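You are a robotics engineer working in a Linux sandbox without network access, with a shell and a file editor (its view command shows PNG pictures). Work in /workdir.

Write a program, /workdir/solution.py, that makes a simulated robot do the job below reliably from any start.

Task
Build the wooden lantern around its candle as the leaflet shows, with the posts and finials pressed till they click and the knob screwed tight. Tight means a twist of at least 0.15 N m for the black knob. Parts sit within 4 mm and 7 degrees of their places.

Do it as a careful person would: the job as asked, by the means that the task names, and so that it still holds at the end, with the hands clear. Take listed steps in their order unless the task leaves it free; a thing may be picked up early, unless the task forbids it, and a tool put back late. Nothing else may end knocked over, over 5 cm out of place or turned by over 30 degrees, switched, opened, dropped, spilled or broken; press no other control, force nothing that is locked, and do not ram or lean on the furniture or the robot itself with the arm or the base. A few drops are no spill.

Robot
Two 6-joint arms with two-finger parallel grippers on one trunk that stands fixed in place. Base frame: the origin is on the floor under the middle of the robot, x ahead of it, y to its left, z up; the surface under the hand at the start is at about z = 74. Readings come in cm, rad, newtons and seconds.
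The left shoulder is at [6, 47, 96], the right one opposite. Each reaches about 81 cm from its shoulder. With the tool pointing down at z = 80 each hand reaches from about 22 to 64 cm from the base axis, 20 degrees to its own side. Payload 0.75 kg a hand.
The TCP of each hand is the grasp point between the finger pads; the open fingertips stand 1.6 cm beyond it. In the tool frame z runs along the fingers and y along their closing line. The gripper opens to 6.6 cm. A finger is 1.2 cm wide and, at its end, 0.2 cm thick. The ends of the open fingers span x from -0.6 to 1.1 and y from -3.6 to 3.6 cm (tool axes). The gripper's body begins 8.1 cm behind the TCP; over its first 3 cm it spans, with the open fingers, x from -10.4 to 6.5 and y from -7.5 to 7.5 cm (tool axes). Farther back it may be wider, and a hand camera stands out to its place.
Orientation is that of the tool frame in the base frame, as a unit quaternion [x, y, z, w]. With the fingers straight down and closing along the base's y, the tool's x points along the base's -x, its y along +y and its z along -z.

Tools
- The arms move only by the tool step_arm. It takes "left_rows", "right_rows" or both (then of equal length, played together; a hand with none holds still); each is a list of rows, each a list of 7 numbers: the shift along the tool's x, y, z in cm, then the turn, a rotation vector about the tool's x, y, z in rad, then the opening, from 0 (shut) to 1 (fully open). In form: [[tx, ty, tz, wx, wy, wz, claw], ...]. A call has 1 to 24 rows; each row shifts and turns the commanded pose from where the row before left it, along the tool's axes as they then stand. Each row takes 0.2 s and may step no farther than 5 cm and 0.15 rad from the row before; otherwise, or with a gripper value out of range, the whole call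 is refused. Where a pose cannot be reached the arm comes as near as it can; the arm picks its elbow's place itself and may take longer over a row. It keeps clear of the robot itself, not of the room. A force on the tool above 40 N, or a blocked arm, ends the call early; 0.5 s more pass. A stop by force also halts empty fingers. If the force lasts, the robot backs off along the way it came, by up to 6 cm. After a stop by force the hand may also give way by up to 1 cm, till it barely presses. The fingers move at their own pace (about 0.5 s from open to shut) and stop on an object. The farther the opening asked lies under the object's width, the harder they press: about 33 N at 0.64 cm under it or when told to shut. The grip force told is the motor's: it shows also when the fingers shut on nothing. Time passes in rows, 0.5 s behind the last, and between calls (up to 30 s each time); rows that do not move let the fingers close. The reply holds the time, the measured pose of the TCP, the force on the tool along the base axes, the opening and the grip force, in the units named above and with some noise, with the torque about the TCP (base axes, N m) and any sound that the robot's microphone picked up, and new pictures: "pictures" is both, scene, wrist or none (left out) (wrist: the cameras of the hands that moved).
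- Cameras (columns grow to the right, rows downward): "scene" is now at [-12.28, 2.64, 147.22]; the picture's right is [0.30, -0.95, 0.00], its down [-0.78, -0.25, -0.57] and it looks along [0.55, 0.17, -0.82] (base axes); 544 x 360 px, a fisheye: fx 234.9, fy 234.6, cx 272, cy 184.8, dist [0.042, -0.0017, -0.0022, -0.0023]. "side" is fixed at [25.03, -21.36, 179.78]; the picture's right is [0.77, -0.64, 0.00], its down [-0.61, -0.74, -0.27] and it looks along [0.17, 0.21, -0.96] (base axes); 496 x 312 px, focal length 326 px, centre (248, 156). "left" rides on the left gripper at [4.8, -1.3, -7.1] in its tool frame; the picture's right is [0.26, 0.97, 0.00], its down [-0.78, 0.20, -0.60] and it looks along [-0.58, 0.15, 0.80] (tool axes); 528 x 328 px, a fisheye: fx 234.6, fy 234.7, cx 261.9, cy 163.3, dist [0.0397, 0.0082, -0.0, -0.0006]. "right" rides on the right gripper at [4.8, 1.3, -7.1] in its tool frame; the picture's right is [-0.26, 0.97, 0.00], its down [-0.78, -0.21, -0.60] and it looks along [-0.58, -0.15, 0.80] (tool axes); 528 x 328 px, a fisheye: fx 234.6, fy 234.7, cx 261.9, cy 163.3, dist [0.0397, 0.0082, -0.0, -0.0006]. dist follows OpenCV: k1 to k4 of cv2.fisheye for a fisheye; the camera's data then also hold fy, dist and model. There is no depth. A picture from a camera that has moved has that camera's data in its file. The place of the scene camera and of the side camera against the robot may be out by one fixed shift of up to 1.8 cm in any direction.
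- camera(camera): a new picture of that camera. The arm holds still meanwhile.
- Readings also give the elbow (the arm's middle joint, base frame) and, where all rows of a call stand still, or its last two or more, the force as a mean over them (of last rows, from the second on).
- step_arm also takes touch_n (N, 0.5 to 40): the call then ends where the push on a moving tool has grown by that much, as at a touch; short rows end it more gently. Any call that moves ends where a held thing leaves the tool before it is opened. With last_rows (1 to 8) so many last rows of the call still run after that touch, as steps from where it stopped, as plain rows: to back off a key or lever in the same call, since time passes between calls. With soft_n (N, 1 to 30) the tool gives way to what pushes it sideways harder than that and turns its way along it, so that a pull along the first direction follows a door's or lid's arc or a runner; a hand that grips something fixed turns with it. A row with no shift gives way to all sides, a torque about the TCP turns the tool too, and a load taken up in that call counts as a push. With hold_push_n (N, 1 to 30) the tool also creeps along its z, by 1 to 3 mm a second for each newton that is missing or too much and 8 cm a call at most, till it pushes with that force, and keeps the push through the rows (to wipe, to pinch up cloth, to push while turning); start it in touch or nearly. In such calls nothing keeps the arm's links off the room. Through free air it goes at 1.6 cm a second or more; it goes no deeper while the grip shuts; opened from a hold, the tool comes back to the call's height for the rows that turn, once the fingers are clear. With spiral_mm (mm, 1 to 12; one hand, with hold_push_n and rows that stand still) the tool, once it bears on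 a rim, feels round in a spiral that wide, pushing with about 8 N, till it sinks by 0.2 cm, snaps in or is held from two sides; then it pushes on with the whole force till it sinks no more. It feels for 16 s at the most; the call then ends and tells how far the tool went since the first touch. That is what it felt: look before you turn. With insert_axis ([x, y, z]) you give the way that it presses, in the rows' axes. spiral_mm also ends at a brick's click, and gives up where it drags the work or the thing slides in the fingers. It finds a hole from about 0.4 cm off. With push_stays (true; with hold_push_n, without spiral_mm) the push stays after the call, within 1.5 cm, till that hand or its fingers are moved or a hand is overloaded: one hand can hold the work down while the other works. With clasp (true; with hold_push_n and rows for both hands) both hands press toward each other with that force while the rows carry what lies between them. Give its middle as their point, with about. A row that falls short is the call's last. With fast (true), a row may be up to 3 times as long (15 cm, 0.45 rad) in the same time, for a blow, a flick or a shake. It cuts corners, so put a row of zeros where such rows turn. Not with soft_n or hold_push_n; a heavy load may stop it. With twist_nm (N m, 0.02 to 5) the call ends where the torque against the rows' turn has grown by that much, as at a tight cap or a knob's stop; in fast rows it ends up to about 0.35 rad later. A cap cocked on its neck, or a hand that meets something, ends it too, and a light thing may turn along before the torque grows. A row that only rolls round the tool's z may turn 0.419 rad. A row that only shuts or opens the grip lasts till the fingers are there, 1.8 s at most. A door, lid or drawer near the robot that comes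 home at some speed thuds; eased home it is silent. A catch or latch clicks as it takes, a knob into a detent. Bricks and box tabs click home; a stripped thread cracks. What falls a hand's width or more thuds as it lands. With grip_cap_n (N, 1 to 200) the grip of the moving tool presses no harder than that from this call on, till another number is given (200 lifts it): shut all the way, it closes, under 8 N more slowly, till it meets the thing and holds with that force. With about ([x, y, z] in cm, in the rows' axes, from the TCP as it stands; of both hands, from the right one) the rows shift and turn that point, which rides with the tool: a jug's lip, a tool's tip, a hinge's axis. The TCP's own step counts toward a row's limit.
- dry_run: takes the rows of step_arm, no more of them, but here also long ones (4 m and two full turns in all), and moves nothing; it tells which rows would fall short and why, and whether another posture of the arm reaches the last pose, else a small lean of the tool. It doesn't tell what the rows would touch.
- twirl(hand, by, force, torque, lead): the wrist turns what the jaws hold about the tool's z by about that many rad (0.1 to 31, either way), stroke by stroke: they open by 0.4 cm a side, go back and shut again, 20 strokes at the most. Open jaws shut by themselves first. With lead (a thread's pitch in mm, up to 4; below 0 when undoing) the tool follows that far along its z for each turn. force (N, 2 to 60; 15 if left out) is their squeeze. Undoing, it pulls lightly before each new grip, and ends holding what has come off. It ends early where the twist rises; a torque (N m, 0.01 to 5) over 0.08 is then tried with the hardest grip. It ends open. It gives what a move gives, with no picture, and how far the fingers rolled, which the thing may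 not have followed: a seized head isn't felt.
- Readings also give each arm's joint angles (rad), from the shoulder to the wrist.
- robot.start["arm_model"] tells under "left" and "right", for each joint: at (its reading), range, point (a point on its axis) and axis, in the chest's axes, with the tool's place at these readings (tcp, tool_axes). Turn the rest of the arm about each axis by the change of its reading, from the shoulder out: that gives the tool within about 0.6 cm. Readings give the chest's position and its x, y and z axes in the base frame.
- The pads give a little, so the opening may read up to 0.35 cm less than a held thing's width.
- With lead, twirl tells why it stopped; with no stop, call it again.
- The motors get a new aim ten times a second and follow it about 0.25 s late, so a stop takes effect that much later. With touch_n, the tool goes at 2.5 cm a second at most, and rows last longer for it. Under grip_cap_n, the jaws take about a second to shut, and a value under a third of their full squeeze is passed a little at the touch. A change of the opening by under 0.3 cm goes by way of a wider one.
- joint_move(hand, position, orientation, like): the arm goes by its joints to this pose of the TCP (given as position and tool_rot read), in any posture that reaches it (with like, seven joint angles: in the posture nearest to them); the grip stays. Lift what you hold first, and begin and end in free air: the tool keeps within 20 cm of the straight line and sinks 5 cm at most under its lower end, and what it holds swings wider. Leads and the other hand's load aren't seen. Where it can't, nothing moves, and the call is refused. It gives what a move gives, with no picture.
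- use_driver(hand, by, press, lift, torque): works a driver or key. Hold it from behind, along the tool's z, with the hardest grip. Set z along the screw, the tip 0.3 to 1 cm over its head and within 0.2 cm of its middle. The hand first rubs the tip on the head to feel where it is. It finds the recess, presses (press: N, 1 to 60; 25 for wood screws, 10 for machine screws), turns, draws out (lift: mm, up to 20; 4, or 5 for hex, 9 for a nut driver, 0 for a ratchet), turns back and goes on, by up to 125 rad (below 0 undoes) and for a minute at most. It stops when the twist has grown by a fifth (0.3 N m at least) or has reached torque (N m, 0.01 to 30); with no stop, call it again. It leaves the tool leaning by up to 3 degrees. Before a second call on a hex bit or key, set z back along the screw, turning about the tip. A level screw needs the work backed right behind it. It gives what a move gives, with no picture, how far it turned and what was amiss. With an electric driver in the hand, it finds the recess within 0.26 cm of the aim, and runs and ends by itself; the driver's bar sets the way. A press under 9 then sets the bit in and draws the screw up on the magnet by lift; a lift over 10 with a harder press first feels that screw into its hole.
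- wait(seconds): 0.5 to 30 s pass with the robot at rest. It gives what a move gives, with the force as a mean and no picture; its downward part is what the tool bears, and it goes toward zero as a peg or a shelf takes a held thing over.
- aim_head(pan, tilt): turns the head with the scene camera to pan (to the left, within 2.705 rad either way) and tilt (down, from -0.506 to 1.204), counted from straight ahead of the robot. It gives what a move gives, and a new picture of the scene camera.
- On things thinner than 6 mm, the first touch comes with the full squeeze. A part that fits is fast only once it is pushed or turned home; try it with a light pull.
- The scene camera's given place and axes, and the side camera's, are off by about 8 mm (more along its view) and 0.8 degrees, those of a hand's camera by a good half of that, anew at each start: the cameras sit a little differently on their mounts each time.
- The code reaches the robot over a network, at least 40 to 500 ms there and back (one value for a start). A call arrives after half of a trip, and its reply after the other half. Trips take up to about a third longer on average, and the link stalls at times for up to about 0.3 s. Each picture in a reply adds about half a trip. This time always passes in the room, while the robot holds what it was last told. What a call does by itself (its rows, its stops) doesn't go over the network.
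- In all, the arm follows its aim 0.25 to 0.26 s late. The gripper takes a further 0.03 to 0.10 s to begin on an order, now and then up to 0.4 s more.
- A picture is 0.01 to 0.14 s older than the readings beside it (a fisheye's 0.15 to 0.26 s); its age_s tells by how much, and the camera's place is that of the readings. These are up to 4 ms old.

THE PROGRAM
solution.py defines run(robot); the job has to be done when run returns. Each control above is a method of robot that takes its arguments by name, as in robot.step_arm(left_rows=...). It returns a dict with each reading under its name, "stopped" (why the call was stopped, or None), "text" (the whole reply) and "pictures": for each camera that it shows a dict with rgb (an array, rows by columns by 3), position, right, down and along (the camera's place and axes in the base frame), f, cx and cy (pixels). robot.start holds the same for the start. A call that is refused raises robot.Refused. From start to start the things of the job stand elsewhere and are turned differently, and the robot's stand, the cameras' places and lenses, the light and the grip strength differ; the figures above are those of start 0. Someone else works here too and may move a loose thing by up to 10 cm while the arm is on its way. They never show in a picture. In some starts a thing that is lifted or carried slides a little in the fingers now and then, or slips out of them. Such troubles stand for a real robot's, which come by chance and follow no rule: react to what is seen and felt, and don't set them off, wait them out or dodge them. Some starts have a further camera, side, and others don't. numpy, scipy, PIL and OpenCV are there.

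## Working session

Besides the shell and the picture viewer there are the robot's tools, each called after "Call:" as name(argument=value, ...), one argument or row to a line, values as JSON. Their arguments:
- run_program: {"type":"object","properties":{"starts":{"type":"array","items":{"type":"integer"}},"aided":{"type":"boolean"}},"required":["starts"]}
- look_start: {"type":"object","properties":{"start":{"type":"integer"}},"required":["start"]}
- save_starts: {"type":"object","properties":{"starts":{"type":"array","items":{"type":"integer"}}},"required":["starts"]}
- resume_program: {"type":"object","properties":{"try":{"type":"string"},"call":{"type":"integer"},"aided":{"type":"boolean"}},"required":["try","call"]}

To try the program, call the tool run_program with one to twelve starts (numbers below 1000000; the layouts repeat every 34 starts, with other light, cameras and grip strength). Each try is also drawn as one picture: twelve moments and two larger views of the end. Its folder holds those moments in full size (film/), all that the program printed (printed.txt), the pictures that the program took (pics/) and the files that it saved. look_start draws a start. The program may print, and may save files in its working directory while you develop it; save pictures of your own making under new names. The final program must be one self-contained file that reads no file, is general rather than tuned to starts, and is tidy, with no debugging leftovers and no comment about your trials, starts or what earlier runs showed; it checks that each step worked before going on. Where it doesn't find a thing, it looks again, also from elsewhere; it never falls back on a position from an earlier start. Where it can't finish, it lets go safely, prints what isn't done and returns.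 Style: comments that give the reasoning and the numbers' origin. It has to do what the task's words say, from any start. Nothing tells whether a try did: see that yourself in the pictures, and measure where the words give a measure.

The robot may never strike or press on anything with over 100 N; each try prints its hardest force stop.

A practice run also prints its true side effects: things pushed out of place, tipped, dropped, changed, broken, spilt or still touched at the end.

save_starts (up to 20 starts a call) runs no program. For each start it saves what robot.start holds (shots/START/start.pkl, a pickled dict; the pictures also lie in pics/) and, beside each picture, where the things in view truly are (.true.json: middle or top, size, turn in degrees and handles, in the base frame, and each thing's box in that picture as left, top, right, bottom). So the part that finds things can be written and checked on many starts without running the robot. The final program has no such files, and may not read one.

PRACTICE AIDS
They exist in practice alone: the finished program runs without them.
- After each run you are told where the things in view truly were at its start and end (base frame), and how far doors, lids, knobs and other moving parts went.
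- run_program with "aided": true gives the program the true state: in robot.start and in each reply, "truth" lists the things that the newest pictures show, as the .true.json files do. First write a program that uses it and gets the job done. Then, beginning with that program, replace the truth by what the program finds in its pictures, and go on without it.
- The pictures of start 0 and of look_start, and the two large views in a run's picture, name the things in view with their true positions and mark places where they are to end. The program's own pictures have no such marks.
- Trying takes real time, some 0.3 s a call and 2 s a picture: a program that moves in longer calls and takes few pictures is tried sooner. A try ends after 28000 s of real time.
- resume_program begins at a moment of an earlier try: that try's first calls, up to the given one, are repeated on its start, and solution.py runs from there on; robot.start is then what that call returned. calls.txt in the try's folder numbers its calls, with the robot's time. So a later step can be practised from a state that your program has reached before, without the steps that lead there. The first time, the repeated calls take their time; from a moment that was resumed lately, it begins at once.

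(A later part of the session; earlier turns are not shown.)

Call:
run_program(
  starts=[51,52,66,67,64,55,38,65,60,40,63,43],
  aided=true,
)

```text
start 51: the program ran to its end; ended at 724 s after 405 calls; force stops 0; side effects: none; picture: runs/021_start51/film.png
truly, at the start (base frame, cm): lantern base middle [59.4, 6.7, 75.3], turned -109.0 degrees; candle dish middle [64.4, -44.8, 74.7], turned -165.0 degrees; battery candle middle [35.5, -22.0, 78.9], turned 66.0 degrees; cross panel middle [44.0, 39.5, 80.9], turned -90.0 degrees; cross panel middle [49.2, 39.5, 80.9], turned -90.0 degrees; cross panel middle [54.4, 39.5, 80.9], turned -90.0 degrees; cross panel middle [59.6, 39.5, 80.9], turned -90.0 degrees; roof plate middle [37.8, 2.2, 77.9], turned 141.0 degrees; large roof block middle [42.9, -16.2, 75.1], turned -90.0 degrees; medium roof block middle [48.0, -29.9, 75.1], turned 50.0 degrees; small roof block middle [29.6, -10.7, 74.6], turned -16.0 degrees; white bead middle [38.0, 15.2, 74.9], turned 170.0 degrees; corner post middle [44.0, 26.5, 82.0], turned -90.0 degrees; corner post middle [49.2, 26.5, 82.0], turned -90.0 degrees; corner post middle [54.4, 26.5, 82.0], turned -90.0 degrees; corner post middle [59.6, 26.5, 82.0], turned -90.0 degrees
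truly, at the end (base frame, cm): lantern base middle [59.4, 6.7, 75.3], turned -109.0 degrees; candle dish middle [64.4, -44.8, 74.7], turned -165.0 degrees; battery candle middle [35.5, -22.0, 78.9], turned 66.0 degrees; cross panel middle [44.0, 39.5, 80.9], turned -90.0 degrees; cross panel middle [49.2, 39.5, 80.9], turned -90.0 degrees; cross panel middle [54.4, 39.5, 80.9], turned -90.0 degrees; cross panel middle [59.6, 39.5, 80.9], turned -90.0 degrees; roof plate middle [37.8, 2.8, 77.9], turned 141.0 degrees; large roof block middle [37.9, 2.8, 76.1], turned 51.0 degrees; medium roof block middle [37.9, 2.8, 77.3], turned -39.0 degrees; small roof block middle [37.8, 2.8, 78.5], turned -129.0 degrees; white bead middle [37.9, 2.9, 80.0], turned -123.0 degrees; corner post middle [44.0, 26.5, 82.0], turned -90.0 degrees; corner post middle [49.2, 26.5, 82.0], turned -90.0 degrees; corner post middle [54.4, 26.5, 82.0], turned -90.0 degrees; corner post middle [59.6, 26.5, 82.0], turned -90.0 degrees
Trouble: the right arm was stopped: stopped in row 10 (right hand): the held thing left the tool; the commanded pose is now the measured one
Trouble: the large block is not where it was
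Trouble: no hand can bring the knob to its place
Trouble: no hand can bring the knob to its place
Not done: knob, finial, finial, finial
The lantern is built.
calls 405 pics 180 cpu 159 left 0 skipped ['knob']

start 52: the program ran to its end; ended at 1230 s after 626 calls; force stops 0; side effects: none; picture: runs/021_start52/film.png
truly, at the start (base frame, cm): lantern base middle [55.1, 1.5, 75.3], turned -9.0 degrees; candle dish middle [34.9, -12.0, 74.7], turned -59.0 degrees; battery candle middle [53.9, -40.4, 78.9], turned 32.0 degrees; cross panel middle [37.2, 35.2, 80.9], turned -85.0 degrees; cross panel middle [42.3, 35.6, 80.9], turned -85.0 degrees; cross panel middle [47.5, 36.0, 80.9], turned -85.0 degrees; cross panel middle [52.7, 36.5, 80.9], turned -85.0 degrees; roof plate middle [39.5, -51.2, 79.0], turned 174.0 degrees; large roof block middle [65.4, -31.6, 74.6], turned 14.0 degrees; medium roof block middle [47.5, -12.1, 74.6], turned -171.0 degrees; small roof block middle [51.2, -21.4, 75.1], turned 7.0 degrees; white bead middle [34.8, 21.0, 75.4], turned 93.0 degrees; corner post middle [38.3, 22.2, 82.0], turned -85.0 degrees; corner post middle [43.4, 22.7, 82.0], turned -85.0 degrees; corner post middle [48.6, 23.1, 82.0], turned -85.0 degrees; corner post middle [53.8, 23.5, 82.0], turned -85.0 degrees
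truly, at the end (base frame, cm): lantern base middle [55.1, 1.5, 75.3], turned -9.0 degrees; candle dish middle [34.9, -12.0, 74.7], turned -59.0 degrees; battery candle middle [53.9, -40.4, 78.9], turned 32.0 degrees; cross panel middle [37.1, 35.4, 80.9], turned -86.0 degrees; cross panel middle [42.3, 35.8, 80.9], turned -86.0 degrees; cross panel middle [47.5, 36.2, 80.9], turned -86.0 degrees; cross panel middle [52.7, 36.6, 80.9], turned -86.0 degrees; roof plate middle [39.8, 5.9, 77.9], turned 9.0 degrees; large roof block middle [39.8, 5.9, 76.1], turned 100.0 degrees; medium roof block middle [39.9, 5.9, 77.3], turned -170.0 degrees; small roof block middle [39.9, 5.9, 78.5], turned -170.0 degrees; white bead middle [40.7, -15.3, 74.9], turned 38.0 degrees; corner post middle [38.1, 22.4, 82.0], turned -85.0 degrees; corner post middle [43.3, 22.8, 82.0], turned -86.0 degrees; corner post middle [48.5, 23.2, 82.0], turned -86.0 degrees; corner post middle [53.7, 23.6, 82.0], turned -86.0 degrees
Trouble: the right arm was stopped: stopped in row 7 (right hand): the held thing left the tool; the commanded pose is now the measured one
Trouble: the large block is not where it was
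Trouble: the finial has not clicked
Trouble: the bead is not where it was
Trouble: the bead is not where it was
Not done: bead, knob, finial, finial, finial
Trouble: the left hand cannot reach there
Trouble: the knob is not where it was
Not done: knob, finial, finial, finial
Trouble: the finial does not go in
FAILED ['finial'] SystemExit('time')
calls 626 pics 300 cpu 225 left 3 skipped ['bead', 'knob']

start 66: the program ran to its end; ended at 672 s after 408 calls; force stops 0; side effects: none; picture: runs/021_start66/film.png
truly, at the start (base frame, cm): lantern base middle [48.6, -0.7, 75.3], turned 91.0 degrees; candle dish middle [42.7, -38.4, 75.2], turned -64.0 degrees; battery candle middle [47.0, -51.0, 78.4], turned 81.0 degrees; cross panel middle [39.8, 35.2, 80.9], turned -89.0 degrees; cross panel middle [45.0, 35.3, 80.9], turned -89.0 degrees; cross panel middle [50.2, 35.4, 80.9], turned -89.0 degrees; cross panel middle [55.4, 35.5, 80.9], turned -89.0 degrees; roof plate middle [47.6, -22.7, 79.6], turned 100.0 degrees; large roof block middle [32.5, 0.1, 74.6], turned -33.0 degrees; medium roof block middle [33.1, -32.1, 75.1], turned -40.0 degrees; small roof block middle [56.3, -20.9, 75.1], turned 55.0 degrees; white bead middle [64.9, 26.6, 74.9], turned 150.0 degrees; corner post middle [40.0, 22.2, 82.0], turned -89.0 degrees; corner post middle [45.2, 22.3, 82.0], turned -89.0 degrees; corner post middle [50.4, 22.4, 82.0], turned -89.0 degrees; corner post middle [55.6, 22.5, 82.0], turned -89.0 degrees
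truly, at the end (base frame, cm): lantern base middle [48.6, -0.7, 75.3], turned 91.0 degrees; candle dish middle [42.7, -38.4, 75.2], turned -64.0 degrees; battery candle middle [47.0, -51.0, 78.4], turned 81.0 degrees; cross panel middle [39.8, 35.2, 80.9], turned -89.0 degrees; cross panel middle [45.0, 35.3, 80.9], turned -89.0 degrees; cross panel middle [50.2, 35.4, 80.9], turned -89.0 degrees; cross panel middle [55.4, 35.5, 80.9], turned -89.0 degrees; roof plate middle [58.2, -51.7, 77.9], turned 91.0 degrees; large roof block middle [58.2, -51.7, 76.1], turned -89.0 degrees; medium roof block middle [58.2, -51.7, 77.3], turned -179.0 degrees; small roof block middle [58.3, -51.8, 78.5], turned -179.0 degrees; white bead middle [35.7, 3.2, 74.9], turned -101.0 degrees; corner post middle [40.0, 22.2, 82.0], turned -89.0 degrees; corner post middle [45.2, 22.3, 82.0], turned -89.0 degrees; corner post middle [50.4, 22.4, 82.0], turned -89.0 degrees; corner post middle [55.6, 22.5, 82.0], turned -89.0 degrees
Trouble: the finial has not clicked
Trouble: the left hand finds no place to look from
Trouble: the left hand finds no place to look from
Not done: bead, knob, finial, finial, finial
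Trouble: the knob is not where it was
Trouble: the left hand finds no place to look from
Not done: knob, finial, finial, finial
Trouble: the finial has not clicked
The lantern is built.
calls 408 pics 166 cpu 106 left 0 skipped ['bead', 'knob']

start 67: the program ran to its end; ended at 1210 s after 551 calls; force stops 1, the hardest at 40 N; side effects: none; picture: runs/021_start67/film.png
truly, at the start (base frame, cm): lantern base middle [53.1, 3.9, 75.3], turned 11.0 degrees; candle dish middle [70.2, -37.9, 74.7], turned 35.0 degrees; battery candle middle [61.8, -31.1, 78.4], turned 143.0 degrees; cross panel middle [38.7, 35.7, 80.9], turned -90.0 degrees; cross panel middle [43.9, 35.6, 80.9], turned -90.0 degrees; cross panel middle [49.1, 35.6, 80.9], turned -90.0 degrees; cross panel middle [54.3, 35.6, 80.9], turned -90.0 degrees; roof plate middle [45.4, -21.7, 79.6], turned 36.0 degrees; large roof block middle [28.8, -10.9, 74.6], turned 105.0 degrees; medium roof block middle [30.6, 7.5, 74.6], turned 7.0 degrees; small roof block middle [44.5, -51.7, 74.6], turned 143.0 degrees; white bead middle [41.3, 18.1, 75.4], turned -105.0 degrees; corner post middle [38.6, 22.7, 82.0], turned -90.0 degrees; corner post middle [43.8, 22.6, 82.0], turned -90.0 degrees; corner post middle [49.0, 22.6, 82.0], turned -90.0 degrees; corner post middle [54.2, 22.6, 82.0], turned -90.0 degrees
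truly, at the end (base frame, cm): lantern base middle [53.1, 3.9, 75.3], turned 11.0 degrees; candle dish middle [70.2, -37.9, 74.7], turned 35.0 degrees; battery candle middle [61.8, -31.1, 78.4], turned 143.0 degrees; cross panel middle [38.7, 35.7, 80.9], turned -90.0 degrees; cross panel middle [43.9, 35.6, 80.9], turned -90.0 degrees; cross panel middle [49.1, 35.6, 80.9], turned -90.0 degrees; cross panel middle [54.3, 35.5, 80.9], turned -90.0 degrees; roof plate middle [37.4, -25.9, 78.4], turned -137.0 degrees; large roof block middle [37.4, -25.9, 76.6], turned 132.0 degrees; medium roof block middle [37.4, -25.9, 77.8], turned -138.0 degrees; small roof block middle [37.4, -25.9, 79.0], turned -48.0 degrees; white bead middle [39.5, -31.7, 76.9], turned -80.0 degrees; corner post middle [38.6, 22.7, 82.0], turned -90.0 degrees; corner post middle [43.8, 22.6, 82.0], turned -90.0 degrees; corner post middle [49.0, 22.6, 82.0], turned -90.0 degrees; corner post middle [54.2, 22.6, 82.0], turned -90.0 degrees
Trouble: the bead is not where it was
Trouble: no hand can bring the bead to its place
Not done: bead, knob, finial, finial, finial
Trouble: the right arm was stopped: stopped in row 4 (right hand): the force on the tool passed its limit at 40 N (the readings are from after the stop); the commanded pose is now the measured one
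Trouble: the finial is not where it was
Not done: finial, finial, finial
Trouble: the finial has not clicked
Trouble: the finial is not where it was
Not done: finial, finial
Trouble: the finial has not clicked
FAILED ['finial'] SystemExit('time')
calls 551 pics 214 cpu 207 left 1 skipped ['bead', 'finial', 'finial']

start 64: the program ran to its end; ended at 958 s after 644 calls; force stops 0; side effects: none; picture: runs/021_start64/film.png
truly, at the start (base frame, cm): lantern base middle [48.8, -5.3, 75.3], turned -141.0 degrees; candle dish middle [56.3, -55.6, 74.7], turned 91.0 degrees; battery candle middle [64.1, -44.4, 78.4], turned -116.0 degrees; cross panel middle [37.6, 32.2, 80.9], turned -86.0 degrees; cross panel middle [42.8, 32.6, 80.9], turned -86.0 degrees; cross panel middle [48.0, 33.0, 80.9], turned -86.0 degrees; cross panel middle [53.2, 33.4, 80.9], turned -86.0 degrees; roof plate middle [41.8, -30.3, 78.4], turned -177.0 degrees; large roof block middle [30.9, -8.2, 74.6], turned -119.0 degrees; medium roof block middle [39.7, -39.9, 75.1], turned 83.0 degrees; small roof block middle [52.9, -25.4, 75.1], turned -88.0 degrees; white bead middle [30.3, 13.5, 75.4], turned 125.0 degrees; corner post middle [38.6, 19.2, 82.0], turned -86.0 degrees; corner post middle [43.8, 19.6, 82.0], turned -86.0 degrees; corner post middle [49.0, 20.0, 82.0], turned -86.0 degrees; corner post middle [54.2, 20.4, 82.0], turned -86.0 degrees
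truly, at the end (base frame, cm): lantern base middle [48.8, -5.3, 75.3], turned -141.0 degrees; candle dish middle [56.3, -55.6, 74.7], turned 91.0 degrees; battery candle middle [64.1, -44.4, 78.4], turned -116.0 degrees; cross panel middle [37.4, 31.7, 80.9], turned -85.0 degrees; cross panel middle [42.5, 32.2, 80.9], turned -85.0 degrees; cross panel middle [47.7, 32.7, 80.9], turned -85.0 degrees; cross panel middle [52.9, 33.1, 80.9], turned -85.0 degrees; roof plate middle [44.3, -56.2, 77.9], turned 89.0 degrees; large roof block middle [44.4, -56.2, 76.1], turned 179.0 degrees; medium roof block middle [44.4, -56.2, 77.3], turned -91.0 degrees; small roof block middle [44.4, -56.2, 78.5], turned -91.0 degrees; white bead middle [44.4, -56.2, 80.0], turned -80.0 degrees; corner post middle [38.6, 18.7, 82.0], turned -85.0 degrees; corner post middle [43.7, 19.2, 82.0], turned -85.0 degrees; corner post middle [48.9, 19.7, 82.0], turned -85.0 degrees; corner post middle [54.1, 20.2, 82.0], turned -85.0 degrees
Trouble: the finial has not clicked
Trouble: the bead does not go in
Trouble: the bead is not quite in its place
Not done: bead, knob, finial, finial, finial
Trouble: the left hand finds no place to look from
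Trouble: the left hand finds no place to look from
Not done: knob, finial, finial, finial
Trouble: the finial has not clicked
Trouble: the finial is not where it was
Trouble: the finial is not where it was
Not done: finial
calls 644 pics 308 cpu 153 left 1 skipped ['bead', 'knob']

start 55: the program ran to its end; ended at 1278 s after 491 calls; force stops 0; side effects: none; picture: runs/021_start55/film.png
truly, at the start (base frame, cm): lantern base middle [47.2, 3.2, 75.3], turned -1.0 degrees; candle dish middle [45.2, -37.6, 75.2], turned -177.0 degrees; battery candle middle [41.2, -48.1, 78.4], turned -121.0 degrees; cross panel middle [38.7, 37.8, 80.9], turned -81.0 degrees; cross panel middle [43.9, 38.7, 80.9], turned -81.0 degrees; cross panel middle [49.0, 39.5, 80.9], turned -81.0 degrees; cross panel middle [54.1, 40.3, 80.9], turned -81.0 degrees; roof plate middle [50.7, -20.4, 79.6], turned -86.0 degrees; large roof block middle [31.5, -20.1, 75.1], turned -79.0 degrees; medium roof block middle [36.5, -34.7, 75.1], turned 25.0 degrees; small roof block middle [34.6, -10.6, 74.6], turned -150.0 degrees; white bead middle [49.9, 30.6, 75.4], turned 100.0 degrees; corner post middle [40.8, 25.0, 82.0], turned -81.0 degrees; corner post middle [45.9, 25.8, 82.0], turned -81.0 degrees; corner post middle [51.1, 26.7, 82.0], turned -81.0 degrees; corner post middle [56.2, 27.5, 82.0], turned -81.0 degrees
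truly, at the end (base frame, cm): lantern base middle [47.2, 3.2, 75.3], turned -1.0 degrees; candle dish middle [45.2, -37.6, 75.2], turned -177.0 degrees; battery candle middle [41.2, -48.1, 78.4], turned -121.0 degrees; cross panel middle [38.7, 37.9, 80.9], turned -81.0 degrees; cross panel middle [43.9, 38.7, 80.9], turned -81.0 degrees; cross panel middle [49.0, 39.6, 80.9], turned -81.0 degrees; cross panel middle [54.2, 40.4, 80.9], turned -81.0 degrees; roof plate middle [32.7, 8.9, 77.9], turned -16.0 degrees; large roof block middle [32.7, 8.9, 76.1], turned 164.0 degrees; medium roof block middle [32.8, 8.9, 77.3], turned -106.0 degrees; small roof block middle [32.8, 8.9, 78.5], turned 74.0 degrees; white bead middle [49.9, 30.7, 75.4], turned 100.0 degrees; corner post middle [40.8, 25.1, 82.0], turned -81.0 degrees; corner post middle [45.9, 25.9, 82.0], turned -81.0 degrees; corner post middle [51.1, 26.7, 82.0], turned -81.0 degrees; corner post middle [56.2, 27.5, 82.0], turned -81.0 degrees
Trouble: no hand can bring the bead to its place
Trouble: no hand can bring the bead to its place
Not done: bead, knob, finial, finial, finial
Trouble: the finial has not clicked
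FAILED ['finial'] SystemExit('time')
calls 491 pics 204 cpu 184 left 2 skipped ['bead']

start 38: the program ran to its end; ended at 1129 s after 503 calls; force stops 0; side effects: ln roof on the floor; picture: runs/021_start38/film.png
truly, at the start (base frame, cm): lantern base middle [57.9, -11.3, 75.3], turned -50.0 degrees; candle dish middle [65.7, -48.1, 75.2], turned -21.0 degrees; battery candle middle [57.3, -56.2, 78.4], turned 81.0 degrees; cross panel middle [49.4, 22.1, 80.9], turned -91.0 degrees; cross panel middle [54.6, 22.0, 80.9], turned -91.0 degrees; cross panel middle [59.8, 21.9, 80.9], turned -91.0 degrees; cross panel middle [65.0, 21.8, 80.9], turned -91.0 degrees; roof plate middle [64.0, -32.8, 79.6], turned 28.0 degrees; large roof block middle [42.4, -5.2, 74.6], turned 110.0 degrees; medium roof block middle [40.5, -60.7, 74.6], turned -5.0 degrees; small roof block middle [43.7, -13.0, 74.6], turned 39.0 degrees; white bead middle [40.2, 28.3, 75.4], turned 34.0 degrees; corner post middle [49.2, 9.1, 82.0], turned -91.0 degrees; corner post middle [54.4, 9.0, 82.0], turned -91.0 degrees; corner post middle [59.6, 8.9, 82.0], turned -91.0 degrees; corner post middle [64.8, 8.8, 82.0], turned -91.0 degrees
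truly, at the end (base frame, cm): lantern base middle [41.3, -8.0, 75.3], turned -19.0 degrees; candle dish middle [65.7, -48.1, 75.2], turned -21.0 degrees; battery candle middle [57.3, -56.2, 78.4], turned 81.0 degrees; cross panel middle [49.4, 22.1, 80.9], turned -91.0 degrees; cross panel middle [54.6, 22.0, 80.9], turned -91.0 degrees; cross panel middle [59.8, 21.9, 80.9], turned -91.0 degrees; cross panel middle [65.0, 21.8, 80.9], turned -91.0 degrees; roof plate middle [48.5, -8.1, 9.4], turned -120.0 degrees; large roof block middle [41.4, -7.8, 76.6], turned -19.0 degrees; medium roof block middle [40.5, -60.7, 74.6], turned -5.0 degrees; small roof block middle [42.7, -30.3, 75.1], turned -60.0 degrees; white bead middle [40.2, 28.3, 75.4], turned 34.0 degrees; corner post middle [44.4, -14.3, 82.4], turned 161.0 degrees; corner post middle [47.7, -4.9, 82.3], turned -109.0 degrees; corner post middle [59.6, 8.9, 82.0], turned -91.0 degrees; corner post middle [64.8, 8.8, 82.0], turned -91.0 degrees
Trouble: the right hand has no clear way
Trouble: the post has not clicked
Not done: post, post, post, post, panel, panel, panel, panel, roof, large block, medium block, small block, bead, knob, finial, finial, finial, finial
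Trouble: the post has not clicked
Trouble: the post has not clicked
Not done: post, post, post, panel, panel, panel, panel, roof, large block, medium block, small block, bead, knob, finial, finial, finial, finial
Trouble: the post has not clicked
Trouble: no hand can bring the panel to its place
Trouble: no hand can bring the panel to its place
Not done: panel, panel, panel, panel, roof, large block, medium block, small block, bead, knob, finial, finial, finial, finial
Trouble: no hand can bring the panel to its place
Trouble: no hand can bring the panel to its place
Not done: panel, panel, panel, roof, large block, medium block, small block, bead, knob, finial, finial, finial, finial
Trouble: no hand can bring the panel to its place
Trouble: no hand can bring the panel to its place
Not done: panel, panel, roof, large block, medium block, small block, bead, knob, finial, finial, finial, finial
Trouble: no hand can bring the panel to its place
Trouble: no hand can bring the panel to its place
Not done: panel, roof, large block, medium block, small block, bead, knob, finial, finial, finial, finial
Trouble: the roof is not where it was
Trouble: the roof is not to be found
Not done: roof, large block, medium block, small block, bead, knob, finial, finial, finial, finial
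FAILED ['large block'] AttributeError("'Seat' object has no attribute 'lever'")
calls 503 pics 194 cpu 210 left 9 skipped ['post', 'post', 'panel', 'panel', 'panel', 'panel', 'roof']

start 65: the program ran to its end; ended at 1147 s after 642 calls; force stops 0; side effects: none; picture: runs/021_start65/film.png
truly, at the start (base frame, cm): lantern base middle [57.4, -2.8, 75.3], turned -155.0 degrees; candle dish middle [48.9, -43.1, 75.2], turned -159.0 degrees; battery candle middle [57.5, -42.4, 78.9], turned 110.0 degrees; cross panel middle [49.6, 29.3, 80.9], turned -90.0 degrees; cross panel middle [54.8, 29.2, 80.9], turned -90.0 degrees; cross panel middle [60.0, 29.2, 80.9], turned -90.0 degrees; cross panel middle [65.2, 29.2, 80.9], turned -90.0 degrees; roof plate middle [60.5, -29.5, 79.6], turned -90.0 degrees; large roof block middle [40.0, -12.1, 74.6], turned 7.0 degrees; medium roof block middle [74.8, -43.9, 74.6], turned -66.0 degrees; small roof block middle [60.5, -56.8, 74.6], turned -78.0 degrees; white bead middle [65.7, 42.7, 74.9], turned 51.0 degrees; corner post middle [49.6, 16.3, 82.0], turned -90.0 degrees; corner post middle [54.8, 16.2, 82.0], turned -90.0 degrees; corner post middle [60.0, 16.2, 82.0], turned -90.0 degrees; corner post middle [65.2, 16.2, 82.0], turned -90.0 degrees
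truly, at the end (base frame, cm): lantern base middle [40.1, -3.7, 75.3], turned 180.0 degrees; candle dish middle [48.9, -43.1, 75.2], turned -159.0 degrees; battery candle middle [57.5, -42.4, 78.9], turned 110.0 degrees; cross panel middle [40.1, -8.7, 82.4], turned 0.0 degrees; cross panel middle [45.1, -3.8, 82.4], turned -90.0 degrees; cross panel middle [35.1, -3.7, 82.4], turned -90.0 degrees; cross panel middle [40.1, 1.3, 82.4], turned 0.0 degrees; roof plate middle [40.1, -3.7, 92.9], turned 0.0 degrees; large roof block middle [40.1, -3.7, 91.1], turned -1.0 degrees; medium roof block middle [74.8, -43.9, 74.6], turned -66.0 degrees; small roof block middle [60.5, -56.8, 74.6], turned -78.0 degrees; white bead middle [65.7, 42.7, 74.9], turned 51.0 degrees; corner post middle [45.1, -8.7, 82.3], turned 180.0 degrees; corner post middle [35.1, -8.7, 82.3], turned 179.0 degrees; corner post middle [45.2, 1.3, 82.3], turned 179.0 degrees; corner post middle [35.1, 1.3, 82.3], turned -89.0 degrees
Trouble: the post has not clicked
Trouble: the post has not clicked
Not done: post, panel, panel, panel, panel, roof, large block, medium block, small block, bead, knob, finial, finial, finial, finial
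FAILED ['medium block'] SystemExit('time')
calls 642 pics 272 cpu 196 left 8 skipped ['post']

start 60: the program ran to its end; ended at 1158 s after 672 calls; force stops 0; side effects: none; picture: runs/021_start60/film.png
truly, at the start (base frame, cm): lantern base middle [50.7, -7.5, 75.3], turned -112.0 degrees; candle dish middle [47.5, -49.4, 75.2], turned -76.0 degrees; battery candle middle [54.7, -48.1, 78.9], turned -90.0 degrees; cross panel middle [39.0, 24.5, 80.9], turned -90.0 degrees; cross panel middle [44.2, 24.5, 80.9], turned -90.0 degrees; cross panel middle [49.4, 24.5, 80.9], turned -90.0 degrees; cross panel middle [54.6, 24.5, 80.9], turned -90.0 degrees; roof plate middle [53.8, -32.9, 79.6], turned 156.0 degrees; large roof block middle [34.9, -13.9, 74.6], turned -84.0 degrees; medium roof block middle [42.0, -36.9, 75.1], turned -114.0 degrees; small roof block middle [62.8, -42.3, 74.6], turned 102.0 degrees; white bead middle [33.6, 35.1, 74.9], turned 29.0 degrees; corner post middle [39.0, 11.5, 82.0], turned -90.0 degrees; corner post middle [44.2, 11.5, 82.0], turned -90.0 degrees; corner post middle [49.4, 11.5, 82.0], turned -90.0 degrees; corner post middle [54.6, 11.5, 82.0], turned -90.0 degrees
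truly, at the end (base frame, cm): lantern base middle [31.1, -5.2, 75.3], turned -96.0 degrees; candle dish middle [47.5, -49.4, 75.2], turned -76.0 degrees; battery candle middle [54.7, -48.1, 78.9], turned -90.0 degrees; cross panel middle [30.6, -10.2, 82.4], turned 174.0 degrees; cross panel middle [36.2, -5.7, 82.4], turned 83.0 degrees; cross panel middle [26.3, -4.7, 82.4], turned 82.0 degrees; cross panel middle [31.8, -0.5, 82.4], turned -7.0 degrees; roof plate middle [31.2, -5.1, 92.8], turned -7.0 degrees; large roof block middle [31.2, -5.1, 91.0], turned -7.0 degrees; medium roof block middle [31.2, -5.1, 92.2], turned -7.0 degrees; small roof block middle [62.8, -42.3, 74.6], turned 102.0 degrees; white bead middle [33.6, 35.1, 74.9], turned 29.0 degrees; corner post middle [35.5, -10.8, 82.3], turned 173.0 degrees; corner post middle [25.6, -9.6, 82.3], turned 172.0 degrees; corner post middle [49.4, 11.5, 82.0], turned -90.0 degrees; corner post middle [54.6, 11.5, 82.0], turned -90.0 degrees
Trouble: the post has not clicked
Trouble: the post has not clicked
Not done: post, post, post, panel, panel, panel, panel, roof, large block, medium block, small block, bead, knob, finial, finial, finial, finial
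Trouble: the post has not clicked
Trouble: the post has not clicked
Not done: post, post, panel, panel, panel, panel, roof, large block, medium block, small block, bead, knob, finial, finial, finial, finial
Trouble: the post has not clicked
Trouble: the post has not clicked
Not done: post, panel, panel, panel, panel, roof, large block, medium block, small block, bead, knob, finial, finial, finial, finial
FAILED ['small block'] SystemExit('time')
calls 672 pics 259 cpu 177 left 7 skipped ['post', 'post', 'post']

start 40: the program ran to its end; ended at 1143 s after 615 calls; force stops 0; side effects: none; picture: runs/021_start40/film.png
truly, at the start (base frame, cm): lantern base middle [47.7, -7.6, 75.3], turned -20.0 degrees; candle dish middle [48.3, -43.7, 75.2], turned -34.0 degrees; battery candle middle [50.1, -53.3, 78.4], turned -121.0 degrees; cross panel middle [44.9, 27.9, 80.9], turned -87.0 degrees; cross panel middle [50.1, 28.1, 80.9], turned -87.0 degrees; cross panel middle [55.3, 28.4, 80.9], turned -87.0 degrees; cross panel middle [60.5, 28.6, 80.9], turned -87.0 degrees; roof plate middle [60.1, -25.6, 79.6], turned -91.0 degrees; large roof block middle [47.1, -26.4, 75.1], turned 55.0 degrees; medium roof block middle [32.6, -12.6, 74.6], turned -138.0 degrees; small roof block middle [69.7, -47.8, 74.6], turned -40.0 degrees; white bead middle [42.3, 40.9, 74.9], turned 13.0 degrees; corner post middle [45.5, 14.9, 82.0], turned -87.0 degrees; corner post middle [50.7, 15.1, 82.0], turned -87.0 degrees; corner post middle [55.9, 15.4, 82.0], turned -87.0 degrees; corner post middle [61.1, 15.6, 82.0], turned -87.0 degrees
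truly, at the end (base frame, cm): lantern base middle [35.5, -4.3, 75.3], turned -5.0 degrees; candle dish middle [48.3, -43.7, 75.2], turned -34.0 degrees; battery candle middle [50.1, -53.3, 78.4], turned -121.0 degrees; cross panel middle [35.0, -9.3, 82.4], turned -4.0 degrees; cross panel middle [40.5, -4.8, 82.4], turned -95.0 degrees; cross panel middle [30.5, -4.0, 82.4], turned -95.0 degrees; cross panel middle [36.0, 0.6, 82.4], turned -5.0 degrees; roof plate middle [35.6, -4.3, 92.9], turned -4.0 degrees; large roof block middle [35.5, -4.4, 91.1], turned -4.0 degrees; medium roof block middle [35.5, -4.3, 92.3], turned -4.0 degrees; small roof block middle [69.7, -47.8, 74.6], turned -40.0 degrees; white bead middle [42.3, 40.9, 74.9], turned 13.0 degrees; corner post middle [40.1, -9.7, 82.3], turned 175.0 degrees; corner post middle [30.1, -8.9, 82.3], turned 175.0 degrees; corner post middle [40.9, 0.3, 82.3], turned -95.0 degrees; corner post middle [30.9, 1.1, 82.3], turned -95.0 degrees
Trouble: the base is not where it was
FAILED ['small block'] SystemExit('time')
calls 615 pics 244 cpu 179 left 7 skipped []

start 63: the program ran to its end; ended at 1183 s after 630 calls; force stops 0; side effects: none; picture: runs/021_start63/film.png
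truly, at the start (base frame, cm): lantern base middle [51.2, 6.1, 75.3], turned 105.0 degrees; candle dish middle [37.4, -28.6, 75.2], turned 82.0 degrees; battery candle middle [76.2, -21.9, 78.4], turned -65.0 degrees; cross panel middle [45.6, 42.5, 80.9], turned -87.0 degrees; cross panel middle [50.8, 42.7, 80.9], turned -87.0 degrees; cross panel middle [56.0, 43.0, 80.9], turned -87.0 degrees; cross panel middle [61.2, 43.2, 80.9], turned -87.0 degrees; roof plate middle [57.1, -12.8, 79.5], turned -96.0 degrees; large roof block middle [34.6, 10.5, 74.6], turned 20.0 degrees; medium roof block middle [33.5, 2.0, 74.6], turned 110.0 degrees; small roof block middle [74.6, -30.8, 74.6], turned -4.0 degrees; white bead middle [36.6, 17.9, 74.9], turned -155.0 degrees; corner post middle [46.2, 29.5, 82.0], turned -87.0 degrees; corner post middle [51.4, 29.7, 82.0], turned -87.0 degrees; corner post middle [56.6, 30.0, 82.0], turned -87.0 degrees; corner post middle [61.8, 30.2, 82.0], turned -87.0 degrees
truly, at the end (base frame, cm): lantern base middle [35.8, 7.0, 75.3], turned 80.0 degrees; candle dish middle [35.8, 7.1, 76.7], turned -10.0 degrees; battery candle middle [35.8, 7.2, 81.2], turned 16.0 degrees; cross panel middle [40.7, 6.1, 82.4], turned -100.0 degrees; cross panel middle [35.0, 2.1, 82.4], turned -10.0 degrees; cross panel middle [36.8, 12.0, 82.4], turned -11.0 degrees; cross panel middle [31.0, 7.9, 82.4], turned -101.0 degrees; roof plate middle [35.8, 7.1, 92.9], turned -10.0 degrees; large roof block middle [35.7, 7.1, 91.1], turned 79.0 degrees; medium roof block middle [45.6, -16.2, 75.1], turned 30.0 degrees; small roof block middle [74.6, -30.8, 74.6], turned -4.0 degrees; white bead middle [36.6, 17.9, 74.9], turned -155.0 degrees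; corner post middle [39.8, 1.2, 82.3], turned 170.0 degrees; corner post middle [41.6, 11.1, 82.3], turned 79.0 degrees; corner post middle [30.0, 3.0, 82.3], turned 79.0 degrees; corner post middle [61.8, 30.2, 82.0], turned -87.0 degrees
Trouble: the post has not clicked
Trouble: the post has not clicked
Not done: post, post, panel, panel, panel, panel, roof, large block, medium block, small block, bead, knob, finial, finial, finial, finial
Trouble: the post has not clicked
Trouble: the post has not clicked
Not done: post, panel, panel, panel, panel, roof, large block, medium block, small block, bead, knob, finial, finial, finial, finial
FAILED ['medium block'] SystemExit('time')
calls 630 pics 231 cpu 202 left 8 skipped ['post', 'post']

start 43: the program ran to its end; ended at 1061 s after 614 calls; force stops 0; side effects: none; picture: runs/021_start43/film.png
truly, at the start (base frame, cm): lantern base middle [62.2, 11.0, 75.3], turned -81.0 degrees; candle dish middle [43.1, -27.6, 75.2], turned 164.0 degrees; battery candle middle [55.6, -9.4, 78.9], turned -27.0 degrees; cross panel middle [50.9, 47.0, 80.9], turned -86.0 degrees; cross panel middle [56.1, 47.4, 80.9], turned -86.0 degrees; cross panel middle [61.3, 47.7, 80.9], turned -86.0 degrees; cross panel middle [66.5, 48.1, 80.9], turned -86.0 degrees; roof plate middle [53.9, -29.1, 79.2], turned 97.0 degrees; large roof block middle [46.5, 6.6, 74.6], turned 126.0 degrees; medium roof block middle [38.6, 16.3, 74.6], turned 173.0 degrees; small roof block middle [49.1, -9.7, 75.1], turned 4.0 degrees; white bead middle [45.9, 50.5, 75.4], turned 9.0 degrees; corner post middle [51.9, 34.0, 82.0], turned -86.0 degrees; corner post middle [57.1, 34.4, 82.0], turned -86.0 degrees; corner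 post middle [62.2, 34.8, 82.0], turned -86.0 degrees; corner post middle [67.4, 35.2, 82.0], turned -86.0 degrees
truly, at the end (base frame, cm): lantern base middle [40.6, 9.6, 75.3], turned -96.0 degrees; candle dish middle [40.6, 9.6, 76.7], turned -118.0 degrees; battery candle middle [40.7, 9.6, 81.2], turned 8.0 degrees; cross panel middle [45.6, 9.0, 82.4], turned 84.0 degrees; cross panel middle [40.2, 4.5, 82.4], turned 174.0 degrees; cross panel middle [41.2, 14.4, 82.4], turned -5.0 degrees; cross panel middle [35.7, 10.0, 82.4], turned -96.0 degrees; roof plate middle [40.7, 9.5, 92.9], turned 84.0 degrees; large roof block middle [38.2, 61.3, 74.6], turned 90.0 degrees; medium roof block middle [48.7, 61.3, 74.6], turned 0.0 degrees; small roof block middle [49.1, -9.7, 75.1], turned 4.0 degrees; white bead middle [44.9, 50.3, 75.4], turned 10.0 degrees; corner post middle [45.1, 4.1, 82.3], turned -95.0 degrees; corner post middle [46.1, 14.1, 82.3], turned -96.0 degrees; corner post middle [35.1, 5.1, 82.3], turned -97.0 degrees; corner post middle [65.3, 35.1, 82.0], turned -85.0 degrees
Trouble: the post has not clicked
Trouble: the post has not clicked
Not done: post, post, post, post, panel, panel, panel, panel, roof, large block, medium block, small block, bead, knob, finial, finial, finial, finial
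FAILED ['large block'] SystemExit('time')
calls 614 pics 262 cpu 190 left 9 skipped ['post']
```

```bash
cd /workdir; ls; wc -l src/*.py; cat opt.py
```

```text
build.py
bundle.pkl
cal21.pkl
cal32.pkl
crop.py
dev.py
dims.py
exl.py
exp
fake.py
harness.py
kin.py
lag.py
layouts
lg.py
lib.py
lib_fake
lib_pl
lib_rp
mp.py
opt.py
pall.sh
pics
pl.py
rp.py
runs
see.py
shots
solution.py
src
start0
sub.py
sv.py
t1.py
t2.py
t20.py
t21.py
t22.py
t3.py
t4.py
t5.py
t6.py
t7.py
t8.py
tools.py
u1.py
u10.py
u11.py
u12.py
u13.py
u14.py
u15.py
u16.py
u17.py
u18.py
u19.py
u2.py
u20.py
u21.py
u22.py
u23.py
u24.py
u25.py
u26.py
u27.py
u3.py
u4.py
u5.py
u6.py
u7.py
u8.py
u9.py
v
vis0.py
x.sh
   192 src/a_geometry.py
   215 src/b_shapes.py
   423 src/c_vision.py
   168 src/d_finding.py
   125 src/e_room.py
   234 src/f_hand.py
   214 src/g_bench.py
   304 src/h_plan.py
   379 src/i_job.py
  2254 total
def patch(b, n=None):
    n = n or int(os.getcwd().split('start')[-1]); Builder.TRIES = 2
    if n % 34 in (4, 31, 26, 6): b.todo = ['survey', 'base'] + ['post'] * 4 + ['panel'] * 4 + ORDER[10:]; return
    if n % 34 in (29, 9): return
    b.todo = ['survey', 'roofx', *BLOCK_WIDTHS, 'finial', 'bead', 'knob'] + ['finial'] * 3
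    old = Builder.step
    if n % 34 in (18, 33):
        G = [g for g in grips_for('knob') if abs(g.tilt) > .05]; grips_for('knob')[:] = G
    def step(b, name):
        if name != 'roofx': return old(b, name)
        roof = b.world.of('roof')[0]
        if norm(roof.pose()[:2, 3] - [36, 0]) > 8:
            S = sorted(b.planner.spots(roof, Room(b.bench.placed([roof]))), key=lambda o: norm(o[1][:2, 3] - [33, -4]) + o[0])
            for p, T in S[:8]:
                try: plan = b.planner.plan(roof, Seat('roof', None, T), via=[]); break
                except Trouble: pass
            b.fitter.transfer(plan)
        b.fitted.append(roof); Bench.base = property(lambda s: s.world.of('roof')[0])
    Builder.step = step
OPT.update(patch=patch, skip=True, minutes=34)
```

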